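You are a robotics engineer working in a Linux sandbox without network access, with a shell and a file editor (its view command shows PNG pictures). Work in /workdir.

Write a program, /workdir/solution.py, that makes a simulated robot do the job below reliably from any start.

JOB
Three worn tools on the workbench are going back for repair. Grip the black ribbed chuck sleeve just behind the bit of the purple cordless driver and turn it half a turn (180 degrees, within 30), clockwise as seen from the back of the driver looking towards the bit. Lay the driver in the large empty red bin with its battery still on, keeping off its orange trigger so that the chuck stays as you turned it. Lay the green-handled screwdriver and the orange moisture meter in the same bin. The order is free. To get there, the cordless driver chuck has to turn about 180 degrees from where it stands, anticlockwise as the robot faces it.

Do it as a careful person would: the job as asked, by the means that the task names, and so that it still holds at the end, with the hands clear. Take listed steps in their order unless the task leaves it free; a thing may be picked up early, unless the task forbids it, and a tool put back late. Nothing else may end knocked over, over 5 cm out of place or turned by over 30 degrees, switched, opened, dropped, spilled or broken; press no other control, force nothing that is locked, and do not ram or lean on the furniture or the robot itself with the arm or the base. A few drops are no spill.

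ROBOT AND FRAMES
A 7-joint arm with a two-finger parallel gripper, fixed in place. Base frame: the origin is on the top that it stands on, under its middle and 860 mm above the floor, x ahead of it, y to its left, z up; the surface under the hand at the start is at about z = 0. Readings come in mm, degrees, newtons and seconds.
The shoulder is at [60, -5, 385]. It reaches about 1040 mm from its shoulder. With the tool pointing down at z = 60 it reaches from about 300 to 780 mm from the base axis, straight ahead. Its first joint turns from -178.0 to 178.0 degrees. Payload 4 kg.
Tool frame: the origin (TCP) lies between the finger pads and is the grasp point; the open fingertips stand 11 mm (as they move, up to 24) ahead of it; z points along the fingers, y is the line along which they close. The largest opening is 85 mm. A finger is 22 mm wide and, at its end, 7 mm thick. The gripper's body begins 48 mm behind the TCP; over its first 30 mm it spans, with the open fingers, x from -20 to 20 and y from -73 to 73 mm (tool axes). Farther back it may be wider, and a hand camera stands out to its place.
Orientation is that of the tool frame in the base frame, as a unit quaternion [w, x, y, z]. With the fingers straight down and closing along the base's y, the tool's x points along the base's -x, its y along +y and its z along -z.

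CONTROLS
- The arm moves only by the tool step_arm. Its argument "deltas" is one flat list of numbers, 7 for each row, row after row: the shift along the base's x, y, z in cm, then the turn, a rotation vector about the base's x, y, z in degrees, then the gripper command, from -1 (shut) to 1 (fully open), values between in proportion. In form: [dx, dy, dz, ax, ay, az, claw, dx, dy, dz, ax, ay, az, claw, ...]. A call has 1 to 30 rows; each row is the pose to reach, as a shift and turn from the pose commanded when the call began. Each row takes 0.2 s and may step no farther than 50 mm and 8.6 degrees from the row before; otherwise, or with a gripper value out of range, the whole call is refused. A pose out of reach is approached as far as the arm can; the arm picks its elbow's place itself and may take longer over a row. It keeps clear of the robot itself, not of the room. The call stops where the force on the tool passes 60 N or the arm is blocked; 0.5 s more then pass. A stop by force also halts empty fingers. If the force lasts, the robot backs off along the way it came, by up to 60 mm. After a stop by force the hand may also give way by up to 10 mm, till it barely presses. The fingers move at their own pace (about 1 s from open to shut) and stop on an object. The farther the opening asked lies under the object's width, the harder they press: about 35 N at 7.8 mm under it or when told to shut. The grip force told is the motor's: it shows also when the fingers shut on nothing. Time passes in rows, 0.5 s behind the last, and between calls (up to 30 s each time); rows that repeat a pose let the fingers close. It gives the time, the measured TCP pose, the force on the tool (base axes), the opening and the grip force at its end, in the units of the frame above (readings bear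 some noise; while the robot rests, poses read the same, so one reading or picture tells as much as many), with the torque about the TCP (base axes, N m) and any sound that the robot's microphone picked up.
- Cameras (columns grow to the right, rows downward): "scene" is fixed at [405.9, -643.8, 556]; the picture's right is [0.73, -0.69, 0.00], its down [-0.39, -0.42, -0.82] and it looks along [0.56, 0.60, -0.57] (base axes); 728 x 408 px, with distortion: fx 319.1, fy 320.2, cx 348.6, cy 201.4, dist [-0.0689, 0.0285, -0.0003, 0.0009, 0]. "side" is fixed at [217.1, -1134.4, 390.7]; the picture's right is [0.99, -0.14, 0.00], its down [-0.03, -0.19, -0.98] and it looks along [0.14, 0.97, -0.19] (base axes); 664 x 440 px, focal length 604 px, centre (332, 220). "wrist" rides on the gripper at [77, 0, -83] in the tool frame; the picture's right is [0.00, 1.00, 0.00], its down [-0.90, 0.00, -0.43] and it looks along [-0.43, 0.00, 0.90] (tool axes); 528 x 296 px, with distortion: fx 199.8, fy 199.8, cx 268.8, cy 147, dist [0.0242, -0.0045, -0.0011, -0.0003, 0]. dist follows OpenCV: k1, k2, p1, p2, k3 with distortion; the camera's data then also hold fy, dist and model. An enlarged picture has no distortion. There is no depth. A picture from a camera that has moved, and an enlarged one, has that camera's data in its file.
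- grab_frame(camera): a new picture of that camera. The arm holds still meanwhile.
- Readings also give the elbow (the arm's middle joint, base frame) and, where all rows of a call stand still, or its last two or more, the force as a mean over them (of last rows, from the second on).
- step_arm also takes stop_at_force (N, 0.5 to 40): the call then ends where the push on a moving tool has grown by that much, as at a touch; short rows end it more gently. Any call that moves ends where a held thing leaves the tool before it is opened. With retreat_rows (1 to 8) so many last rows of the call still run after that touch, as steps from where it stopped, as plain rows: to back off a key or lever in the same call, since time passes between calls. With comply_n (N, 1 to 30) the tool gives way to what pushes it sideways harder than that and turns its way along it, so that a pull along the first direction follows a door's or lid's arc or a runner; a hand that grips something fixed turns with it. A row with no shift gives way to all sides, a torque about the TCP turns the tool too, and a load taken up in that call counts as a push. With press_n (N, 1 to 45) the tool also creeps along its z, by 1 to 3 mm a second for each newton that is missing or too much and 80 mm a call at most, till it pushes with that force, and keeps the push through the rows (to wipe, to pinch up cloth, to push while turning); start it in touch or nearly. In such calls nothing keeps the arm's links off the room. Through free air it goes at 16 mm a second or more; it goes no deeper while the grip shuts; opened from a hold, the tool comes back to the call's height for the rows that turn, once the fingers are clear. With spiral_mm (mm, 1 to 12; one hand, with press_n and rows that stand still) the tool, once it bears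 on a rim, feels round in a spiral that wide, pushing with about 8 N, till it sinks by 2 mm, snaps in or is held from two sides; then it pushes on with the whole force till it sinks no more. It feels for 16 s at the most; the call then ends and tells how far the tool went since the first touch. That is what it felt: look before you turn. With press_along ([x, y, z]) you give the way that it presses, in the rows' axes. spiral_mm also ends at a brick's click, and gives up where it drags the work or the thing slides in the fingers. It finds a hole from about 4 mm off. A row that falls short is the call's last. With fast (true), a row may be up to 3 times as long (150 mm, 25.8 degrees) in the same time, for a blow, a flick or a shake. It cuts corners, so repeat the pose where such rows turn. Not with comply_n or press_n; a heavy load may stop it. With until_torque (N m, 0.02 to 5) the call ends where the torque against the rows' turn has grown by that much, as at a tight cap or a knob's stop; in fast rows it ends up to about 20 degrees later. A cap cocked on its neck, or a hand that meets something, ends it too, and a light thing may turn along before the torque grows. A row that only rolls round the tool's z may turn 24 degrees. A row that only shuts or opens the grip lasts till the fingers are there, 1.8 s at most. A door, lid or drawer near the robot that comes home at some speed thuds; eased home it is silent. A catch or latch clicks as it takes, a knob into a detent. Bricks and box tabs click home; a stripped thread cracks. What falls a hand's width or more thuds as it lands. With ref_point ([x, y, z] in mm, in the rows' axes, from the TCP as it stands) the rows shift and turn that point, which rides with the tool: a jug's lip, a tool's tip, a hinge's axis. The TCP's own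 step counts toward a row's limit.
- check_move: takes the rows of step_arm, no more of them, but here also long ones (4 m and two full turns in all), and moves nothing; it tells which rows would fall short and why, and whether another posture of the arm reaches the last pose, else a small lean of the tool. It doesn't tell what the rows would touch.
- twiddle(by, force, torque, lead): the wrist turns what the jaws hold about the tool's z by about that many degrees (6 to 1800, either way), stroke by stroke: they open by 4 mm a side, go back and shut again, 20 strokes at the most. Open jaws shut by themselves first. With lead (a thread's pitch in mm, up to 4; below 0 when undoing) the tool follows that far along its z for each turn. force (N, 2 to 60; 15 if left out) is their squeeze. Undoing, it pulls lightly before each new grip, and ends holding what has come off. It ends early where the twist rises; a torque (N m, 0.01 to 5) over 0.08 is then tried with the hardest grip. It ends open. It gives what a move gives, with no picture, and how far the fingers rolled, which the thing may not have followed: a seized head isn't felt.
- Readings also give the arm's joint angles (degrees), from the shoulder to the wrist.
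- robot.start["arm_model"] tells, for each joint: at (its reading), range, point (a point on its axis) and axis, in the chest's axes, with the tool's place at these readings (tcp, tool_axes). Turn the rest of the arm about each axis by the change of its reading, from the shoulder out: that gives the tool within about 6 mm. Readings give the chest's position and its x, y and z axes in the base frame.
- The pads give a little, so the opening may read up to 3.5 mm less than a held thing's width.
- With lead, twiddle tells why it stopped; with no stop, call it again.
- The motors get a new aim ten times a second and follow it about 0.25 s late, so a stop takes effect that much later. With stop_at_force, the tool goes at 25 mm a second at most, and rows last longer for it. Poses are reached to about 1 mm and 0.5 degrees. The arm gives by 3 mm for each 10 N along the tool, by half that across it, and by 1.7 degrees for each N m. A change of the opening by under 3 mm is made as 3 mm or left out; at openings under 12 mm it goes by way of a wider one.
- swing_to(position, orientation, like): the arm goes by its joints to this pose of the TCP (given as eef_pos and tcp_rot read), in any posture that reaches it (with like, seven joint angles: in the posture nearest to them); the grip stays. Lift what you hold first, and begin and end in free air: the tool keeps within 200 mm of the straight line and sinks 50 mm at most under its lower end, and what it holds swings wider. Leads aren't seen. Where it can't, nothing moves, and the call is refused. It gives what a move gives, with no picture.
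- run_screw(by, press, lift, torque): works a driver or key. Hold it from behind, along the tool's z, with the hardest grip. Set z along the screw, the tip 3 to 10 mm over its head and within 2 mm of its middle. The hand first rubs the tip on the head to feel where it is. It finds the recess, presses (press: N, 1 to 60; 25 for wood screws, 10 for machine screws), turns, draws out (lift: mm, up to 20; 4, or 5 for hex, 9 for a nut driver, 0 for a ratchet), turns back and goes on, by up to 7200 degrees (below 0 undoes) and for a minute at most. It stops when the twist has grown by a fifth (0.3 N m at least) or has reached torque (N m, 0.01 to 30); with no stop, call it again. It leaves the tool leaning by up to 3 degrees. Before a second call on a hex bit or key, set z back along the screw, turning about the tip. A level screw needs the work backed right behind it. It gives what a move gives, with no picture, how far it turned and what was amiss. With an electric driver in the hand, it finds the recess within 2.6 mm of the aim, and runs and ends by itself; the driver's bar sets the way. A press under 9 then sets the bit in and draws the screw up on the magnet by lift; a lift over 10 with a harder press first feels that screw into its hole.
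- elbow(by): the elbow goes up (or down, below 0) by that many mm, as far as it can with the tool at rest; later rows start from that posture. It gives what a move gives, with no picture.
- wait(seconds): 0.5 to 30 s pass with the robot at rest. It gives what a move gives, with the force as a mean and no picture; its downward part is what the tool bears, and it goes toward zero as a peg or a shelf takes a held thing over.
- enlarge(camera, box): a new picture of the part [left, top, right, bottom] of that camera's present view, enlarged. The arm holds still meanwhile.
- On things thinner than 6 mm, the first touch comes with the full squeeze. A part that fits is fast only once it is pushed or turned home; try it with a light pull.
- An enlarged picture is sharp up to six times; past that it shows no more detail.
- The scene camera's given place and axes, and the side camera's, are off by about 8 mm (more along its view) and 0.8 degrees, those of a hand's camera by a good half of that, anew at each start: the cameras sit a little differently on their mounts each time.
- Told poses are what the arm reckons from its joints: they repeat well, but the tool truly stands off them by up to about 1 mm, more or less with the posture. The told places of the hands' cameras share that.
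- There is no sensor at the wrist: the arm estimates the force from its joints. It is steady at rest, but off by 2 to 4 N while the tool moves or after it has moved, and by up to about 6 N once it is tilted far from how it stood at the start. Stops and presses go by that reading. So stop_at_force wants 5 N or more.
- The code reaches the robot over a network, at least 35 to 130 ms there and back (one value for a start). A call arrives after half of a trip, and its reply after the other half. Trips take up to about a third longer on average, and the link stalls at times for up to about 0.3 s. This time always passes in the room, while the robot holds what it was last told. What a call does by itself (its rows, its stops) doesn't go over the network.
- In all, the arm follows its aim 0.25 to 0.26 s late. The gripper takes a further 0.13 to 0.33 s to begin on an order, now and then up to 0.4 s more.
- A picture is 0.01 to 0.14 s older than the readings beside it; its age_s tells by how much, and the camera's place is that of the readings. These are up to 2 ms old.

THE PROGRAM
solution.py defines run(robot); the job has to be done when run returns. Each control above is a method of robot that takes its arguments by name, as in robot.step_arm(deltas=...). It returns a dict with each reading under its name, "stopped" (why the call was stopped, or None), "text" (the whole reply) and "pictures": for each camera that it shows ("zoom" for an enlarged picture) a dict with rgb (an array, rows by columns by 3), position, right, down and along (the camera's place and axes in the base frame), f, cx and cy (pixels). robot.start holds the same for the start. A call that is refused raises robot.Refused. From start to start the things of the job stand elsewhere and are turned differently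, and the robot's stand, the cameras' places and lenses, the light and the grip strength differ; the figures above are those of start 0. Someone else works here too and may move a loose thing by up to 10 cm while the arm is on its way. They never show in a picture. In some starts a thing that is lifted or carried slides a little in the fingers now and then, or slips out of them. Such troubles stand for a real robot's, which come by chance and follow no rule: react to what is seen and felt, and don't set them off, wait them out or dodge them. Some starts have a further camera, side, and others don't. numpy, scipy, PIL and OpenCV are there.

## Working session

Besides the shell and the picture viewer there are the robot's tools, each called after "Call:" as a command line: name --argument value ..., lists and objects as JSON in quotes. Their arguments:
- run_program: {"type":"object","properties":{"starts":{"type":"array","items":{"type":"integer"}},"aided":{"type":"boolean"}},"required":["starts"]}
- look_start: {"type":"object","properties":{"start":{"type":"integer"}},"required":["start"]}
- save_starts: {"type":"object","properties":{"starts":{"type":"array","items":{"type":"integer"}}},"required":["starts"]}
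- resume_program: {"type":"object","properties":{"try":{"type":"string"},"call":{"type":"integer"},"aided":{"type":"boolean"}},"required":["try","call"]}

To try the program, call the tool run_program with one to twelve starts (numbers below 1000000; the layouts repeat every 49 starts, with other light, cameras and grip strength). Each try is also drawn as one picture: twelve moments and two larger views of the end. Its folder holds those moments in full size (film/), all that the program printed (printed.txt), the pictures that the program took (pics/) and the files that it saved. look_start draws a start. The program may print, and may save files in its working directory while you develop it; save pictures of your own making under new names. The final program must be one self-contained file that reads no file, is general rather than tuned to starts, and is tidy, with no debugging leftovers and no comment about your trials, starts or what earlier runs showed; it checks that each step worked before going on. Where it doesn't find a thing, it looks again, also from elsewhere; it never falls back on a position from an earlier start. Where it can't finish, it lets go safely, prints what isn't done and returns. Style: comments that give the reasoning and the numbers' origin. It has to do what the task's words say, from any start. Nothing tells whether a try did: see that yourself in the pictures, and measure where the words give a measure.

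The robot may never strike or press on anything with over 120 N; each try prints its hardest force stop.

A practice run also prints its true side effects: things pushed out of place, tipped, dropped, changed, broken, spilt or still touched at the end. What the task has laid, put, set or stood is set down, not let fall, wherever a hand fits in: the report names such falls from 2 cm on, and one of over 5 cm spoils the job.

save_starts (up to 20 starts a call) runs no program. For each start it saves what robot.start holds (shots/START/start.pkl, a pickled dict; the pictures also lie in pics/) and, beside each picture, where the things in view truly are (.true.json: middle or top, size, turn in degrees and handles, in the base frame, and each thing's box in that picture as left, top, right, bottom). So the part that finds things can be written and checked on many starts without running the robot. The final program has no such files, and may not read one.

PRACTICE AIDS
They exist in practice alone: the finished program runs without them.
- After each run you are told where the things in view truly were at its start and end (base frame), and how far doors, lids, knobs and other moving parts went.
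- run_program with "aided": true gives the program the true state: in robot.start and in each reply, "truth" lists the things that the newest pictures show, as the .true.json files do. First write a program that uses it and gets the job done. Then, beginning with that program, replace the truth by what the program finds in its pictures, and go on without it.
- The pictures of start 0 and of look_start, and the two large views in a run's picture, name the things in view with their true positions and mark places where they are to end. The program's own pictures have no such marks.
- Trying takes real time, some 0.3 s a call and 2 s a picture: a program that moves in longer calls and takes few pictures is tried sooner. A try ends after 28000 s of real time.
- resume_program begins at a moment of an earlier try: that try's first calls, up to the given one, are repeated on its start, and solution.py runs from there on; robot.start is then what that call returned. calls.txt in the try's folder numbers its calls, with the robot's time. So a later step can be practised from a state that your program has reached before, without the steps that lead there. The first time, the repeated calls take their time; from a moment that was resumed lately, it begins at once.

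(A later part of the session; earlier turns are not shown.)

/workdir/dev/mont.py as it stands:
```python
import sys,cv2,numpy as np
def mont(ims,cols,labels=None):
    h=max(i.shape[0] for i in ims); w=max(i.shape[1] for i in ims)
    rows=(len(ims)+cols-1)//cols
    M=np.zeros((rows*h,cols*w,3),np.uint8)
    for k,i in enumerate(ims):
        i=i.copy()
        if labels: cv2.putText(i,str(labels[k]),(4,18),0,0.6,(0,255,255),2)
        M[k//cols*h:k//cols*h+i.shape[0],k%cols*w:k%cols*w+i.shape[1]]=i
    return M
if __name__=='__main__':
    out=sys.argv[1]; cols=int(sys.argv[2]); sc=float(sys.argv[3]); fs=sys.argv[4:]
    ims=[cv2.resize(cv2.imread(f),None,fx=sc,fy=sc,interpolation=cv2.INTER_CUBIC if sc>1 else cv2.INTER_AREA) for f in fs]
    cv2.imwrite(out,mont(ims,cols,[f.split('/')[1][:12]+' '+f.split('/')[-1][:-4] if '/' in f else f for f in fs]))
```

```bash
cd /workdir && cat src/a_geometry.py src/b_view.py src/c_models.py src/d_fit.py
```

```text
import collections
import contextlib
import copy
import functools
import itertools

import cv2
import numpy as np
from scipy import ndimage
from scipy.optimize import least_squares
from scipy.spatial import ConvexHull
from scipy.spatial.transform import Rotation

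# Lengths are in mm, angles in degrees, forces in N.  A "pose" of a thing on the bench is
# (x, y, yaw) in the base frame; a pose of the tool is a TCP position p and a rotation matrix R.
X, Y, Z = np.eye(3)


class Trouble(Exception):
    """A step did not work out; the message says what was seen or felt."""


# ------------------------------------------------------------------------------------------
# Geometry
# ------------------------------------------------------------------------------------------

def turn(axis, degrees):
    """Rotation matrix about a unit axis."""
    x, y, z = axis
    k = np.array([[0, -z, y], [z, 0, -x], [-y, x, 0]])
    a = np.radians(degrees)
    return np.eye(3) + np.sin(a) * k + (1 - np.cos(a)) * k @ k


def rotvec(R):
    return Rotation.from_matrix(R).as_rotvec(degrees=True)


def from_rotvec(v):
    return Rotation.from_rotvec(v, degrees=True).as_matrix()


def from_quaternion(q):
    return Rotation.from_quat(np.roll(q, -1)).as_matrix()


def wrap(degrees):
    return (degrees + 180) % 360 - 180


def heading(degrees):
    return np.array([np.cos(np.radians(degrees)), np.sin(np.radians(degrees)), 0])


def bearing(v):
    return np.degrees(np.arctan2(v[1], v[0]))


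def placed(points, pose):
    """Points of a thing's own frame in the base frame, for the thing lying at this pose."""
    return np.asarray(points, float) @ turn(Z, pose[2]).T + (pose[0], pose[1], 0)


def compose(outer, inner):
    """The pose that `inner`, given in the frame of `outer`, has in the base frame."""
    x, y, _ = placed((inner[0], inner[1], 0), outer)
    return np.array([x, y, wrap(outer[2] + inner[2])])


def inverse(pose):
    return compose((0, 0, -pose[2]), (-pose[0], -pose[1], 0))


def blend(a, b, share):
    """The pose this share of the way from a to b, turning the shorter way."""
    return np.asarray(a) + share * np.array([b[0] - a[0], b[1] - a[1], wrap(b[2] - a[2])])


def apart(a, b, lever=80):
    """How far two poses differ in mm, a turn counting as its way at the end of this lever."""
    return np.hypot(b[0] - a[0], b[1] - a[1]) + lever * np.radians(abs(wrap(b[2] - a[2])))


def box(x, y, z):
    """Corners of a box, from its three (low, high) spans."""
    return np.array(list(itertools.product(x, y, z)), float)


def rod(*rings):
    """Corners of a round part along x, from rings of (x, y, z, radius)."""
    a = np.radians(np.arange(0, 360, 30))
    return np.vstack([np.c_[np.full(12, x), y + r * np.cos(a), z + r * np.sin(a)]
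                      for x, y, z, r in rings])


def hand(azimuth, lean=0, roll=0):
    """Tool orientation with the fingers down and the camera's side towards the azimuth.

    lean tips the wrist away from the camera's side, which keeps the pads upright;
    roll tips it sideways, about the level line of the azimuth."""
    return turn(Z, azimuth) @ turn(X, roll) @ turn(Y, -lean) @ np.diag([1.0, -1, -1])


def tip_ahead(gap):
    """How far the fingertips stand ahead of the TCP: 11 when open, 24 when shut, since each
    finger swings on a 57 mm link."""
    return np.sqrt(57.1 ** 2 - (gap / 2 - 5) ** 2) - 32


def finger_parts(gap):
    """Convex parts of both fingers and the palm in the tool frame, at this opening."""
    g, tip = gap / 2, tip_ahead(gap)
    swing = np.arctan2(tip + 32, g - 5) - np.radians(49 + 6.8)
    knee = (30.6 + 31.7 * np.cos(swing), -83.5 + 31.7 * np.sin(swing))
    heel = (g + 25.7, tip - 51)

    def link(half_width, *joints):
        return np.vstack([box((-half_width, half_width), (y - 6, y + 6), (z - 6, z + 6))
                          for y, z in joints])

    finger = [np.vstack([box((-11, 11), (g, g + 7), (tip,)), box((-11, 11), (g, g + 14), (tip - 37,))]),
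              link(14, (g + 7, tip - 38), heel), link(14, heel, knee),
              link(20, (g + 8, tip - 46), (13, -77))]
    return finger + [part * (1, -1, 1) for part in finger] + [box((-20, 20), (-36, 36), (-80, -48))]


SHOULDER = np.array([60.0, 0, 385])


def radius(p):
    """Level distance from the arm's first axis."""
    return np.hypot(p[0] - SHOULDER[0], p[1] - SHOULDER[1])


# ------------------------------------------------------------------------------------------
# Pictures
# ------------------------------------------------------------------------------------------

COLOURS = ("other", "orange", "red", "purple", "green", "dark", "dark or green", "grey", "steel")


class Camera:
    """What holds for all pictures of the wrist camera and is learnt from the first ones."""

    def __init__(self):
        self.shift = np.zeros(3)      # true minus told place, in the camera's axes
        self.tilt = np.eye(3)         # turn from the told axes to the true ones
        self.wood = np.zeros(3)       # log colour of the bench: the reference for light and cast

    def set_mount(self, values):
        self.shift, self.tilt = np.array(values[:3]), from_rotvec(values[3:])


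def ramp(value, low, high):
    """0 up to low, 1 from high on."""
    return np.clip((value - low) / (high - low), 0, 1)


class View:
    """One wrist picture without distortion, with the pixels that the hand hides marked."""

    def __init__(self, camera, picture, p, R, gap):
        self.camera = camera
        self.focal = np.array([picture["f"], picture.get("fy", picture["f"])], float)
        self.centre = np.array([picture["cx"], picture["cy"]], float)
        self.told_place = np.array(picture["position"], float)
        self.told_axes = np.array([picture[k] for k in ("right", "down", "along")], float)
        rgb = np.asarray(picture["rgb"], np.float32)
        seen = np.ones(rgb.shape[:2], np.float32)
        if picture.get("dist") is not None:
            K = np.array([[self.focal[0], 0, self.centre[0]], [0, self.focal[1], self.centre[1]], [0, 0, 1]])
            rgb, seen = (cv2.undistort(a, K, np.array(picture["dist"], float)) for a in (rgb, seen))
        self.rgb = rgb
        self.in_frame = seen > 0.99
        self.blinds = [part @ R.T + p for part in finger_parts(gap)]
        self._votes = None

    def behind(self, parts):
        """The same picture with these convex parts counted as hiding the room, too."""
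        view = copy.copy(self)
        view.blinds, view._votes = self.blinds + parts, None
        return view

    def forget(self):
        """Drop what was worked out with an earlier wood colour or mount."""
        self._votes = None

    @property
    def place(self):
        return self.told_place + self.camera.shift @ self.told_axes

    @property
    def axes(self):
        return self.camera.tilt @ self.told_axes

    def project(self, points):
        c = (points - self.place) @ self.axes.T
        return c[..., :2] / np.maximum(c[..., 2:], 5) * self.focal + self.centre

    def on_plane(self, pixels, height):
        """Where the rays through these pixels meet the level plane at this height."""
        flat = (np.asarray(pixels, float) - self.centre) / self.focal
        rays = np.concatenate([flat, np.ones_like(flat[..., :1])], -1) @ self.axes
        return self.place + rays * (height - self.place[2]) / np.minimum(rays[..., 2:], -1e-3)

    def usable(self, margin=3):
        """Pixels that show the room; the margin, in mm at the fingers, is for the mount's error."""
        hidden = np.zeros(self.in_frame.shape, np.uint8)
        for part in self.blinds:
            corners = np.clip(self.project(part), -3000, 3000).astype(np.int32)
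            cv2.fillConvexPoly(hidden, cv2.convexHull(corners), 1)
        grow = 2 * int(margin * self.focal[0] / 100) + 1      # the fingers are 100 mm away
        return self.in_frame & (cv2.dilate(hidden, np.ones((grow, grow), np.uint8)) == 0)

    def log_colour(self, blur=0.7):
        """Per pixel: log brightness, log red/green and log blue/green."""
        r, g, b = np.log(cv2.GaussianBlur(self.rgb, (0, 0), blur) + 8).transpose(2, 0, 1)
        return np.dstack([(r + g + b) / 3, r - g, b - g])

    def votes(self):
        """For each of COLOURS, an image from -1 (surely not) to 1 (surely); 0 where hidden.

        The limits lie halfway between the colours' clusters, measured against the bench's wood."""
        if self._votes is None:
            light, red, blue = (self.log_colour() - self.camera.wood).transpose(2, 0, 1)
            cool = 0.88 * blue - 0.48 * red       # along the line from wood (0) to grey (0.25)
            rosy = 0.88 * red + 0.48 * blue       # across it
            grey = ramp(cool, 0.06, 0.18) * ramp(-abs(rosy), -0.17, -0.07)
            dark = grey * ramp(-light, 0.1, 0.4)
            green = ramp(-rosy, 0.09, 0.21) * ramp(-blue, -0.27, -0.15)
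            warm = ramp(-blue - 0.3 * red, -0.11, -0.05)      # parts orange from red, even in a glare
            share = {
                "other": np.full(light.shape, 0.5),
                "orange": ramp(red + 0.2 * blue, 0.045, 0.11) * warm,
                "red": ramp(red, 0.12, 0.3) * (1 - warm) * ramp(-blue, -0.34, -0.26),
                "purple": ramp(rosy, 0.06, 0.16) * ramp(cool, 0.08, 0.24),
                "green": green * ramp(-light, -0.05, 0.15),
                "dark": dark,
                "dark or green": np.minimum(dark + green, 1) * ramp(-light, 0.05, 0.3),
                "grey": grey,
                "steel": 0.5 + 0.5 * ramp(cv2.morphologyEx(grey, cv2.MORPH_TOPHAT, np.ones((17, 17))), 0.1, 0.6),
            }
            usable = self.usable()
            self._votes = np.array([cv2.GaussianBlur(2 * share[c] - 1, (0, 0), 0.8) * usable
                                    for c in COLOURS], np.float32), usable
        return self._votes

    def sample(self, image, points, outside=0):
        """The image's values where these points, an array of rows by columns by 3, appear."""
        uv = self.project(points).astype(np.float32)
        return cv2.remap(image, uv, None, cv2.INTER_LINEAR, borderValue=(outside,) * 4)


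# ------------------------------------------------------------------------------------------
# The things of the job, as convex coloured parts measured in close pictures.  Parts are listed
# from the lowest to the highest, the order in which they cover one another seen from above.
# ------------------------------------------------------------------------------------------

# The driver lies on its side.  Origin: its balance point in the handle; x towards the bit;
# y from the battery towards the motor.
CHUCK_AXIS = (85, 34)
DRIVER = [
    ("steel", rod((134, *CHUCK_AXIS, 3), (181, *CHUCK_AXIS, 3))),                  # bit
    ("orange", box((32, 47), (23, 48), (26, 42))),                                 # trigger
    ("orange", box((58, 63), (-112, -88), (18, 50))),                              # battery latch
    ("dark", box((1, 16), (116, 147), (32, 44))),                                  # direction lever
    ("dark", rod((92, *CHUCK_AXIS, 19), (134, *CHUCK_AXIS, 12))),                  # chuck sleeve
    ("dark", rod((70, *CHUCK_AXIS, 26), (91, *CHUCK_AXIS, 20))),                   # clutch ring
    ("purple", rod((-55, *CHUCK_AXIS, 30), (69, *CHUCK_AXIS, 30))),                # motor
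    ("purple", box((-33, 53), (-70, -46), (3, 65))),                               # foot
    ("dark", np.vstack([box((-15, 27), (56,), (19, 49)), box((-25, 17), (-48,), (19, 49))])),   # handle
    ("dark", box((-58, -12), (65, 103), (50, 64))),                                # rear cap
    ("dark", box((-38, 58), (-126, -71), (1, 67))),                                # battery
]

# Origin: the middle; x towards the pins.
METER = [
    ("other", box((57, 72), (-13, 13), (12, 16))),                                 # pins
    ("orange", box((-68, 57), (-27, 27), (2, 27))),                                # case
    ("grey", box((9, 38), (-23, 23), (27, 28))),                                   # display
    ("dark", np.vstack([box((-42, -33), (-8, 8), (28,)), box((-51, -42), (-8, 8), (57,))])),    # switch
]

# Origin: the middle of the handle; x towards the tip.
SCREWDRIVER = [
    ("steel", rod((56, 0, 15, 3), (156, 0, 15, 3))),                                # shaft
    ("green", rod((-49, 0, 15, 7), (-44, 0, 15, 13), (-40, 0, 15, 14))),
    ("green", rod((40, 0, 15, 12), (56, 0, 15, 12))),
    ("dark or green", rod((-39, 0, 15, 14), (-30, 0, 15, 16), (12, 0, 15, 16), (39, 0, 15, 11))),
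]

# Origin: the middle of the floor; y along the longer side.
BIN_HALF, BIN_WALL, BIN_RIM, BIN_FLOOR = np.array([150.0, 170.0]), 4, 70, 4
BIN = [("red", box((-BIN_HALF[0], BIN_HALF[0]), (-BIN_HALF[1], BIN_HALF[1]), (0, BIN_RIM)))]

MODELS = {"driver": DRIVER, "meter": METER, "screwdriver": SCREWDRIVER, "bin": BIN}
KEY_COLOUR = {"driver": "purple", "meter": "orange", "screwdriver": "green", "bin": "red"}
MAIN_COLOUR = dict(KEY_COLOUR, screwdriver="dark or green")
# Poses in which a thing looks much the same: end for end, or the bin with its sides swapped.
TWINS = {"driver": [(0, 0, 0)], "meter": [(0, 0, 0), (-10, 0, 180)],
         "screwdriver": [(0, 0, 0), (7, 0, 180)], "bin": [(0, 0, 0), (0, 0, 90)]}


# ------------------------------------------------------------------------------------------
# Finding a thing: draw its model into the picture and count the pixels whose colour agrees.
# ------------------------------------------------------------------------------------------

LIKELY, SURE = 0.3, 0.5       # a thing in plain view scores 0.4 to 0.95, a look-alike less


def draw(view, name, pose, height):
    """The model's colour index + 1 per pixel, the window of the picture that this covers, and
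    the share of the model that lies within the frame."""
    model = MODELS[name]
    uv = view.project(placed(np.vstack([part for _, part in model]), pose) + height * Z)
    size = view.rgb.shape[1::-1]
    low = np.clip(np.floor(uv.min(0)), 0, size).astype(int)
    high = np.clip(np.ceil(uv.max(0)) + 1, 0, size).astype(int)
    label = np.zeros((high - low)[::-1], np.uint8)
    if label.size:
        fine = np.round((np.clip(uv, -3000, 3000) - low) * 16).astype(np.int32)
        first = 0
        for colour, part in model:
            hull = cv2.convexHull(fine[first:first + len(part)])
            hull -= 6 * np.sign(hull - hull.mean(0)).astype(np.int32)      # filling overshoots by that
            cv2.fillConvexPoly(label, hull, COLOURS.index(colour) + 1, shift=4)
            first += len(part)
    return label, np.s_[low[1]:high[1], low[0]:high[0]], np.mean(np.all((uv > 0) & (uv < size), 1))


def tally(view, name, pose, height=0):
    """Per colour of the model: the sum of the votes and the pixels seen; and the share seen."""
    label, window, framed = draw(view, name, pose, height)
    votes, usable = view.votes()
    sums, counts = np.zeros((2, len(COLOURS)))
    if label.size == 0:
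        return sums, counts, 0.0
    drawn = cv2.countNonZero(label)
    label *= usable[window]
    for colour in {c for c, _ in MODELS[name]} - {"other"}:
        k = COLOURS.index(colour)
        mask = cv2.compare(label, k + 1, cv2.CMP_EQ)
        counts[k] = cv2.countNonZero(mask)
        sums[k] = cv2.mean(votes[k][window], mask)[0] * counts[k]
    return sums, counts, framed * cv2.countNonZero(label) / max(drawn, 1)


def agreement(views, name, pose, height=0):
    """The votes summed over the pictures."""
    return sum(tally(view, name, pose, height)[0].sum() for view in views)


def refine(views, name, pose, step=6.0, finest=0.35, height=0):
    """Climb to the best pose nearby, halving the step whenever no neighbour is better."""
    pose, best = np.array(pose, float), agreement(views, name, pose, height)
    moves = np.vstack([np.eye(3), -np.eye(3)]) * (1, 1, 0.7)      # 0.7 degrees are 1 mm at 80 mm
    while step >= finest:
        improved = False
        for move in moves:
            trial = compose(pose, move * step)
            score = agreement(views, name, trial, height)
            if score > best:
                pose, best, improved = trial, score, True
        if not improved:
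            step /= 2
    return pose


def spill(view, name, pose, height):
    """The sum of votes for the thing's main colour just outside its outline, and their count."""
    label, window, _ = draw(view, name, pose, height)
    votes, usable = view.votes()
    inside = np.zeros(usable.shape, np.uint8)
    inside[window] = label > 0
    pixel = np.linalg.norm(view.place - (pose[0], pose[1], height)) / view.focal[0]
    away = cv2.distanceTransform(1 - inside, cv2.DIST_L2, 3) * pixel
    ring = (away > 5) & (away < 15) & usable
    return votes[COLOURS.index(MAIN_COLOUR[name])][ring].sum(), ring.sum()


def quality(views, name, pose, height=0):
    """How well the thing is there, from -1 to 1, and the largest share of it that a picture shows.

    All colours together must agree, the key colour must be among them, and the outline must not
    run through something larger of the same colour."""
    results = [tally(view, name, pose, height) for view in views]
    sums, counts = (sum(r[k] for r in results) for k in (0, 1))
    key = COLOURS.index(KEY_COLOUR[name])
    if counts[key] < 10:
        return -1.0, 0.0
    outside, ring = np.sum([spill(view, name, pose, height) for view in views], 0)
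    score = min(sums.sum() / counts.sum(), sums[key] / counts[key] + 0.4, -outside / max(ring, 1) + 0.1)
    return score, max(r[2] for r in results)


def guesses(view, name, height=0):
    """Rough poses that put a part of the key colour on a blob of that colour, best first."""
    key = KEY_COLOUR[name]
    mask = (view.votes()[0][COLOURS.index(key)] > 0).astype(np.uint8)
    count, _, stats, middles = cv2.connectedComponentsWithStats(mask)
    least = {"driver": 600, "meter": 1200, "screwdriver": 60, "bin": 15000}[name]      # mm2
    anchors = [(part.min(0) + part.max(0)) / 2 for colour, part in MODELS[name] if colour == key]
    found = []
    for k in np.argsort(-stats[1:count, cv2.CC_STAT_AREA])[:8] + 1:
        spot = view.on_plane(middles[k], height + anchors[0][2])
        depth = (spot - view.place) @ view.axes[2]
        if stats[k, cv2.CC_STAT_AREA] * (depth / view.focal[0]) ** 2 < least or radius(spot) > 1200:
            continue
        poses = [compose((spot[0], spot[1], yaw), (-a[0], -a[1], 0))
                 for a in anchors for yaw in range(0, 360, 15)]
        scores = [agreement([view], name, pose, height) for pose in poses]
        found += [poses[i] for i in np.argsort(scores)[-2:]]
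    return found


def find(views, name, height=0, near=None, least_seen=0.6):
    """The pose of the thing in these pictures, or None.  With `near`, that pose is tried first."""
    def settle(rough, twins):
        showing = [view for view in views if tally(view, name, rough, height)[2] > 0.3]
        if not showing:
            return -1.0, rough
        poses = [refine(showing, name, compose(rough, twin), 3.0, height=height) for twin in twins]
        pose = max(poses, key=lambda trial: agreement(showing, name, trial, height))
        score, seen = quality(showing, name, pose, height)
        return (score if seen > least_seen else -1.0), pose

    if near is not None:
        score, pose = settle(near, TWINS[name][:1])
        if score > SURE:
            return pose
    rough = []
    for view in views:
        for pose in guesses(view, name, height):
            pose = refine([view], name, pose, 12.0, 3.0, height)
            score, seen = quality([view], name, pose, height)
            rough.append((score * min(seen, 0.8), pose))
    rough.sort(key=lambda item: -item[0])
    score, pose = max((settle(pose, TWINS[name]) for _, pose in rough[:3]),
                      key=lambda item: item[0], default=(-1, None))
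    return pose if score > LIKELY else None
```

```bash
cd /workdir && cat src/f_arm.py src/g_room.py; cat dev/wrap.py dev/common.py dev/mk.sh
```

```text
# ------------------------------------------------------------------------------------------
# The arm
# ------------------------------------------------------------------------------------------

UPPER_ARM, FOREARM, WRIST_TO_TCP = 420.8, 314.4, 309.5      # from the arm model's joint axes
LONGEST = 720       # shoulder to wrist: the elbow is still bent by 23 degrees
NEAREST = 255       # wrist to first axis: the elbow is still short of its stop
MOST_BURDEN = 33.7  # N m: the shoulder gives way at about 35
CRUISE = 200        # the hand passes over all that stands on the bench (up to 120 high)
LOOKOUT = 360       # ... and over its back wall (305), before anything is known


def wrist_of(p, R):
    return p - WRIST_TO_TCP * R[:, 2]


def posture(p, R):
    """Joint angles for this tool pose, with the elbow straight up."""
    reach = wrist_of(p, R) - SHOULDER
    span = np.linalg.norm(reach)

    def corner(a, b, opposite):
        return np.degrees(np.arccos(np.clip((a * a + b * b - opposite ** 2) / (2 * a * b), -1, 1)))

    elbow = 180 - corner(UPPER_ARM, FOREARM, span)
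    shoulder = np.degrees(np.arccos(reach[2] / span)) - corner(UPPER_ARM, span, FOREARM)
    M = (turn(Z, bearing(reach)) @ turn(Y, shoulder + elbow)).T @ R * (-1, -1, 1)
    twist, bend, spin = -bearing(M[:, 2]), np.degrees(np.arccos(min(M[2, 2], 1))), -bearing(M[2] * (-1, 1, 1))
    if abs(twist) > 90:                                      # the wrist bends the other way
        twist, bend, spin = wrap(twist + 180), -bend, wrap(spin + 180)
    return np.array([bearing(reach), shoulder, 0, elbow, twist, bend, spin])


def burden(p, R):
    """The shoulder's torque with the driver in the hand.  The arm weighs like 19.4 N at the elbow,
    as much at the wrist and 10 N at the TCP; the driver adds 16 N."""
    way, shoulder = posture(p, R)[:2]
    elbow_out = UPPER_ARM * np.sin(np.radians(shoulder))
    return (19.4 * (elbow_out + radius(wrist_of(p, R))) + 26 * (p - SHOULDER) @ heading(way)) / 1000


def too_far(p, R):
    return np.linalg.norm(wrist_of(p, R) - SHOULDER) > LONGEST


def within_reach(p, R):
    """Whether the arm gets there with some 20 degrees to spare in its last joint."""
    if too_far(p, R) or radius(wrist_of(p, R)) < NEAREST:
        return False
    joints = posture(p, R)
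    return max(abs(joints[6]), abs(wrap(attitude(R)[0] - joints[0]))) < 152


def drawn_in(p, R, most_burden=np.inf):
    """The pose, moved straight towards or away from the arm as far as reach and load demand."""
    wrist = wrist_of(p, R)
    outward = heading(bearing(wrist - SHOULDER))
    p = p + max(NEAREST - radius(wrist), 0) * outward
    while (too_far(p, R) or burden(p, R) > most_burden) and radius(wrist_of(p, R)) > NEAREST:
        p = p - 2 * outward
    return p, R


def attitude(R):
    """The azimuth, lean and roll for which hand() gives this orientation."""
    return (bearing((-R[1, 1], R[0, 1])), np.degrees(np.arctan2(R[2, 0], -R[2, 2])),
            -np.degrees(np.arcsin(R[2, 1])))


def route(start, end):
    """Tool poses about 25 mm apart that go evenly in the wrist's bearing and radius and in the
    hand's attitude to that bearing, so that the last joint never winds up."""
    def polar(p, R):
        way = bearing(wrist_of(p, R) - SHOULDER)
        azimuth, lean, roll = attitude(R)
        return np.array([way, radius(wrist_of(p, R)), p[2], wrap(azimuth - way), lean, roll])

    a, b = polar(*start), polar(*end)
    count = int(max(abs(b - a) * (10, 1, 1, 3, 5, 5)) / 25) + 2      # mm of motion for each unit
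    poses = []
    for way, out, height, azimuth, lean, roll in np.linspace(a, b, count):
        R = hand(way + azimuth, lean, roll)
        x, y, _ = SHOULDER + out * heading(way) + WRIST_TO_TCP * R[:, 2]
        poses.append((np.array([x, y, height]), R))
    return poses


def at_height(p, height):
    return np.array([p[0], p[1], height])


def camera_over(spot, height, side=0):
    """The tool pose that holds the camera over this spot, looking straight down, with the top of
    its picture turned by `side` degrees from straight outward."""
    R = hand(bearing(spot - SHOULDER[:len(spot)]) + side, 25.5)      # its tilt on the hand
    return drawn_in(at_height(spot, height) - R @ (77, 0, -83), R)


class Arm:
    """The robot's controls.  Rows are worked out from the measured pose, which takes up any sag."""

    def __init__(self, robot):
        self.robot, self.camera = robot, Camera()
        self.opening = 85.0
        self.read(robot.start)

    def read(self, reply):
        self.p, self.R = np.array(reply["eef_pos"], float), from_quaternion(reply["tcp_rot"])
        self.gap = reply["finger_gap"]

    def claw(self):
        return float(np.clip(self.opening / 42.5 - 1, -1, 1))

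    def attempt(self, poses, step=40.0, guard=None):
        """Go straight through these tool poses, `step` mm a row, or till the push has grown by
        `guard` N.  Returns why the arm stopped short, or None."""
        rows, (p0, R0) = [], (self.p, self.R)
        for p, R in poses:
            swing = rotvec(R @ R0.T)
            # Turns are slowed in step with shifts, since a degree moves the wrist by 5 mm.
            count = int(max(np.linalg.norm(p - p0) / step, np.linalg.norm(swing) / min(step / 3, 8.4))) + 1
            rows += [(p0 + (p - p0) * k / count, from_rotvec(swing * k / count) @ R0)
                     for k in range(1, count + 1)]
            p0, R0 = p, R
        rows.append(rows[-1])
        options, (p0, R0) = {"stop_at_force": guard} if guard else {}, (self.p, self.R)
        for first in range(0, len(rows), 30):
            batch = rows[first:first + 30]
            deltas = [np.r_[(p - p0) / 10, rotvec(R @ R0.T), self.claw()] for p, R in batch]
            reply = self.robot.step_arm(deltas=np.ravel(deltas).tolist(), **options)
            self.read(reply)
            if reply["stopped"] or "out of reach" in reply["text"]:
                return reply["stopped"] or "the pose was out of reach"
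            p0, R0 = batch[-1]
        return None

    def move(self, poses, step=40.0, guard=None):
        why = self.attempt(poses, step, guard)
        if why:
            raise Trouble(f"the arm stopped at {self.p.round()}: {why}")

    def rise(self, height):
        """Straight up while the hand may be among things, and only then inward if reach demands."""
        if self.p[2] < height - 5:
            low = [drawn_in(at_height(self.p, 130), self.R)] if self.p[2] < 130 < height else []
            self.move(low + [drawn_in(at_height(self.p, height), self.R)], 30)

    def swing(self, p, R):
        """Go by the joints into the elbow-up posture.  Such a move may sink by 50 mm."""
        self.rise(LOOKOUT)
        p, R = drawn_in(at_height(p, max(p[2], LOOKOUT)), R)
        try:
            self.read(self.robot.swing_to(position=p.tolist(), like=posture(p, R).tolist(),
                                          orientation=np.roll(Rotation.from_matrix(R).as_quat(), 1).tolist()))
        except self.robot.Refused:
            self.move([drawn_in(*pose) for pose in route((self.p, self.R), (p, R))])

    def travel(self, p, R):
        """Take the empty hand over everything to this pose."""
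        self.rise(CRUISE)
        over = drawn_in(at_height(p, max(p[2], CRUISE)), R)
        if self.attempt([drawn_in(*pose) for pose in route((self.p, self.R), over)[1:]], 45):
            self.swing(*over)
            self.move([over])
        if p[2] < CRUISE:
            self.move([drawn_in(p, R)], 25)

    def grip(self, opening):
        """Move the fingers alone; returns the gap at which they end."""
        self.opening = opening
        self.read(self.robot.step_arm(deltas=[0, 0, 0, 0, 0, 0, self.claw()] * 4))
        return self.gap

    def view(self, picture):
        return View(self.camera, picture, self.p, self.R, self.gap)

    def look(self):
        return self.view(self.robot.grab_frame(camera="wrist")["pictures"]["wrist"])


# ------------------------------------------------------------------------------------------
# Clearance
# ------------------------------------------------------------------------------------------

FAR = 60.0      # no clearance counts for more than this
STEEP = 3       # heights are known better than places, so a gap above or below counts thrice

SOLIDS = {name: [part for _, part in model] for name, model in MODELS.items()}
SOLIDS["bin's outline"] = SOLIDS["bin"]
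SOLIDS["bin"] = [wall * (side, side, 1) for side in (1, -1) for wall in (
    box((BIN_HALF[0] - BIN_WALL, BIN_HALF[0]), (-BIN_HALF[1], BIN_HALF[1]), (0, BIN_RIM)),
    box((-BIN_HALF[0], BIN_HALF[0]), (BIN_HALF[1] - BIN_WALL, BIN_HALF[1]), (0, BIN_RIM)))]

# Behind the palm, in the tool frame: the round wrist, the camera, a block opposite, a second camera.
HAND_BODY = [rod((-78, 0, 0, 42), (-310, 0, 0, 46))[:, ::-1], box((36, 98), (-16, 16), (-125, -78)),
             box((-58, -36), (-20, 20), (-120, -80)), box((30, 82), (-46, 46), (-168, -143))]


def skin(parts, spacing):
    """Points about this far apart on the edges and diagonals of convex parts."""
    points = list(parts)
    for part in parts:
        for corners in ConvexHull(part).simplices:
            for a, b in itertools.combinations(part[corners], 2):
                points.append(np.linspace(a, b, int(np.linalg.norm(b - a) / spacing) + 2))
    points = np.vstack(points)
    return points[np.unique(points // (0.7 * spacing), axis=0, return_index=True)[1]]


@functools.cache
def skin_of(name):
    return skin(SOLIDS[name], {"meter": 7, "screwdriver": 8}.get(name, 14))


@functools.cache
def hand_skin(gap):
    return np.vstack([skin(finger_parts(gap), 8), skin(HAND_BODY, 16)])


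def hand_at(p, R, gap):
    return hand_skin(round(gap)) @ R.T + p


class Field:
    """The distance from a solid (negative inside), which is given as levels by rows by columns
    of cells, the first of them at `low`."""

    def __init__(self, solid, low, cell):
        def depth(mask):
            return np.minimum(cv2.distanceTransform(mask.astype(np.uint8), cv2.DIST_L2, 5), FAR) * cell

        self.low, self.cell = low, cell
        self.values = np.array([np.minimum(depth(~layer) - depth(layer) - cell / 2, FAR) for layer in solid])
        for values in (self.values, self.values[::-1]):
            for beyond, layer in zip(values, values[1:]):
                np.minimum(layer, np.maximum(beyond, -cell) + STEEP * cell, out=layer)

    def __call__(self, points):
        cells = ((points - self.low) / self.cell + 0.5).astype(int)
        return self.values.take(np.ravel_multi_index(np.moveaxis(cells, -1, 0)[::-1], self.values.shape, "clip"))


@functools.cache
def field_of(name, cell=2):
    corners = np.vstack(SOLIDS[name])
    low, high = at_height(corners.min(0) - FAR - 4, 0), corners.max(0) + (FAR + 4, FAR + 4, FAR / STEEP + 6)
    solid = np.zeros(((high - low) // cell).astype(int)[::-1], bool)
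    for part in SOLIDS[name]:
        first, last = (((bound - low) // cell).astype(int) for bound in (part.min(0), part.max(0) + 2 * cell))
        cells = np.mgrid[tuple(map(slice, first, last))].reshape(3, -1).T
        faces = ConvexHull(part).equations
        inside = np.all((low + cells * cell) @ faces[:, :3].T + faces[:, 3] < 0.5, 1)
        solid[tuple(cells[inside].T[::-1])] = True
    return Field(solid, low, cell)


@functools.lru_cache(1)
def furniture(bench):
    return Field(np.arange(0, 400, CELL)[:, None, None] < bench.height, bench.low, CELL)


class Room:
    """The bench with the things of the job at given poses: as they are, or as they will be."""

    def __init__(self, bench, poses, reserved=()):
        self.bench, self.poses, self.reserved = bench, poses, list(reserved)

    def having(self, poses):
        return Room(self.bench, {**self.poses, **poses}, self.reserved)

    def reserving(self, solids):
        """With more (name, pose) pairs to keep clear of."""
        return Room(self.bench, self.poses, self.reserved + list(solids))

    def floor(self, pose):
        """The height of what a thing at this pose lies on."""
        inside = np.all(abs(compose(inverse(self.poses["bin"]), pose)[:2]) < BIN_HALF)
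        return BIN_FLOOR * inside

    def base(self, name, pose=None):
        return 0 if name.startswith("bin") else self.floor(self.poses[name] if pose is None else pose)

    def in_bin(self, name):
        """Whether all of the thing lies within the bin's outline."""
        points = placed(skin_of(name), compose(inverse(self.poses["bin"]), self.poses[name]))
        return bool(np.all(abs(points[:, :2]) < BIN_HALF + 3))

    def distance(self, points, name, pose):
        local = placed(points, inverse(pose)) - self.base(name, pose) * Z
        return field_of(name)(local).min(-1)

    def clearance(self, points, *skip):
        """The least distance of each set of points from the furniture and the things not skipped."""
        least = furniture(self.bench)(points).min(-1)
        for name, pose in [item for item in self.poses.items() if item[0] not in skip] + self.reserved:
            least = np.minimum(least, self.distance(points, name, pose))
        return least

    def room_for(self, name, poses, *skip, lift=0):
        """The clearance that the thing would have at each of these poses."""
        points = skin_of(name) + (self.base(name, poses[0]) + lift) * Z
        return np.concatenate([self.clearance(np.array([placed(points, pose) for pose in poses[k:k + 200]]), name, *skip)
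                               for k in range(0, len(poses), 200)])


_run = run
def run(robot):
    import pickle, time, traceback
    np.set_printoptions(precision=1, suppress=True, linewidth=220)
    log = open('log.txt', 'w'); T = {}; S = dict(t=0, job=None, n=0); data = []
    def L(*a): print('%5.0f' % S['t'], *a, file=log, flush=True)
    def tp(n):
        try:
            if n == 'driver':
                c = T['cordless driver chuck']; return compose((c['pivot'][0], c['pivot'][1], bearing(c['axis'])), (-99, -85, 0))
            if n == 'meter': t = T['moisture meter']; return np.array([*t['centre'][:2], wrap(t['yaw'] + 90)])
            if n == 'screwdriver': t = T['cross screwdriver']; return np.array([*t['handles'][0][:2], t['yaw']])
            t = T['bad parts bin']; return np.array([*t['top'][:2], t['yaw']])
        except KeyError: return None
    TN = dict(driver='cordless driver', meter='moisture meter', screwdriver='cross screwdriver')
    def err(n, pose):
        t = tp(n)
        if t is None or pose is None: return ''
        e = compose(inverse(t), pose)
        if n == 'bin' and abs(e[2]) > 90: e[2] = wrap(e[2] + 180)
        x = T.get(TN.get(n), {})
        return 'err %s' % e + (' z%.0f tilt%.0f' % (x['centre'][2], x['tilt']) if x else '')
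    class Proxy:
        Refused = robot.Refused; start = robot.start
        def __getattr__(s, k):
            def call(**kw):
                r = getattr(robot, k)(**kw); S['t'] = r.get('time', S['t']); S['last'] = r if 'eef_pos' in r else S.get('last'); S['n'] += 1
                if k in ('grab_frame', 'enlarge'):
                    for t in r.get('truth') or []: T[t['name']] = t
                    a = S['job'].arm; pic = dict(list(r['pictures'].values())[0]); 
                    data.append(dict(pic=pic, p=a.p, R=a.R, gap=a.gap, t=S['t'], true={n: tp(n) for n in MODELS}, T=dict(T), call=S['n']))
                elif r['stopped'] or 'out of reach' in r['text']:
                    L('   stop:', r['stopped'] or r['text'][-150:], 'p', r['eef_pos'], 'F', r['wrist_force'], 'q', r['joint angles'], 'gap', r['finger_gap'])
                return r
            return call
    for t in robot.start.get('truth') or []: T[t['name']] = t
    def fmt(a):
        if isinstance(a, Move): return 'score %.0f ' % a.score + (fmt(a.grasp) + ' way %d to %s target %s' % (len(a.way or []), a.way[-1] if a.way else None, a.target) if a.grasp else '')
        if isinstance(a, Grasp): return '%s spot %s az %.0f lean %.0f open %.0f' % (a.name, np.array(a.spot[:2]), a.azimuth, a.lean, a.opening)
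        return a if isinstance(a, str) else ''
    def hook(name, before=False, after=None):
        f = getattr(Job, name)
        def g(self, *a, **k):
            S['job'] = self
            if before: L(name.upper(), '#%d' % S['n'], *[fmt(x) for x in a])
            try: r = f(self, *a, **k)
            except Trouble as e:
                if before and not getattr(e, 'told', 0): L('  TROUBLE', e); e.told = 1
                raise
            if after: after(self, r, *a)
            return r
        setattr(Job, name, g)
    def st(tag):
        def f(self, r, *a):
            l = S['last']; L('  ', tag, 'p', self.arm.p, 'att', np.array(attitude(self.arm.R)), 'F', l['wrist_force'], 'gap', l['finger_gap'], 'q3,7 %.0f %.0f' % (l['joint angles'][2], l['joint angles'][6]), 'turned %.0f' % self.turned if self.turned > 3 else '')
        return f
    def located(self, r, name, views, *a):
        data[-1].setdefault('located', []).append((name, self.poses.get(name), self.height_of(name) if name != 'bin' else 0, r, a, dict(self.poses), self.held.name if self.held else None))
        L('     see', name, 'pic', len(data) - 1, r, err(name, r))
    def surveyed(self, r):
        L('mount', self.arm.camera.shift, rotvec(self.arm.camera.tilt), 'edge', self.bench.outward, self.bench.edge)
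    for n in ('carry', 'drag', 'turn_chuck', 'search', 'let_go', 'inspect'): hook(n, True)
    hook('survey', True, surveyed); hook('locate', False, located)
    for n in ('shut', 'slide', 'fly', 'lower', 'release'): hook(n, False, st(n))
    _plan = plan_work_place
    def plan(*a):
        t = time.process_time(); r = _plan(*a); L('WORK PLACE', r[0], r[1], [i for i, p in enumerate(PACKINGS) if p is r[2]], '%.0fs' % (time.process_time() - t)); return r
    globals()['plan_work_place'] = plan
    try: _run(Proxy())
    except Exception: traceback.print_exc(file=log); print('CRASH', traceback.format_exc()[-300:])
    j = S['job']; c = j.arm.camera
    L('END turned', j.turned, 'true', T.get('cordless driver chuck', {}).get('now'), 'home', j.home, j.poses, 'cpu %.0f' % time.process_time())
    pickle.dump(dict(data=data, first=dict(pic=robot.start['pictures']['wrist'], p=robot.start['eef_pos'], rot=robot.start['tcp_rot'], gap=robot.start['finger_gap']), cam=c.__dict__, bench=j.bench.__dict__ if j.bench else None), open('data.pkl', 'wb'))
    log.close()
import pickle,sys,time,glob
import numpy as np
np.set_printoptions(precision=2,suppress=True,linewidth=200)
for f in sorted(glob.glob('src/[a-z]_*.py')): exec(compile(open(f).read(),f,'exec'))
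from mont import mont
def load(run):
    D=pickle.load(open(run+'/data.pkl','rb')); cam=Camera(); T={}
    for d in D:
        for t in d.get('truth') or []: T[t['name']]=t
        d['T']=dict(T)
        if d['tag']!='hand': d['v']=View(cam,d['pic'],np.array(d['eef']),from_quaternion(d['rot']),d['gap'])
    return D,cam
RUNS=['runs/009_start%d'%s for s in (7,9,10,24,33,37)]
def bgr(a): return np.clip(a,0,255).astype(np.uint8)[:,:,::-1].copy()
def loadc(run):
    D,cam=load(run); w,m=pickle.load(open('dev/calib.pkl','rb'))[run]; cam.wood=w; cam.set_mount(m); return D,cam
def tpose(T,n):
    if n=='driver':
        c=T['cordless driver chuck']; a=bearing(c['axis']); return compose((c['pivot'][0],c['pivot'][1],a),(-99,-85,0))
    if n=='meter':
        t=T['moisture meter']; return np.array([*t['centre'][:2],wrap(t['yaw']+90)])
    if n=='screwdriver':
        t=T['cross screwdriver']; return np.array([*t['handles'][0][:2],t['yaw']])
    t=T['bad parts bin']; return np.array([*t['top'][:2],t['yaw']])
def ortho(v,pose,z,xr,yr,s=3,step=20):
    gx,gy=np.meshgrid(np.arange(xr[0],xr[1],1/s),np.arange(yr[1],yr[0],-1/s))
    im=bgr(v.sample(v.rgb,placed(np.dstack([gx,gy,gx*0+z]),pose))*1.15)
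    for x in range(xr[0],xr[1],step):
        for y in range(yr[1],yr[0],-step):
            cv2.circle(im,(int((x-xr[0])*s),int((yr[1]-y)*s)),2 if x%100==0 and y%100==0 else 1,(0,0,255) if x==0 or y==0 else (0,255,255),-1)
    cv2.putText(im,'z%d cam %s'%(z,placed(v.place,inverse(pose)).round()),(4,14),0,.5,(255,0,0),1)
    return im
#!/bin/bash
cd /workdir; if [ "$1" = final ]; then cat src/0_head.py src/[a-z]_*.py > solution.py; else cat src/[a-z]_*.py dev/wrap.py > solution.py; fi; python3 -m py_compile solution.py && rm -rf __pycache__ && wc -l solution.py
```

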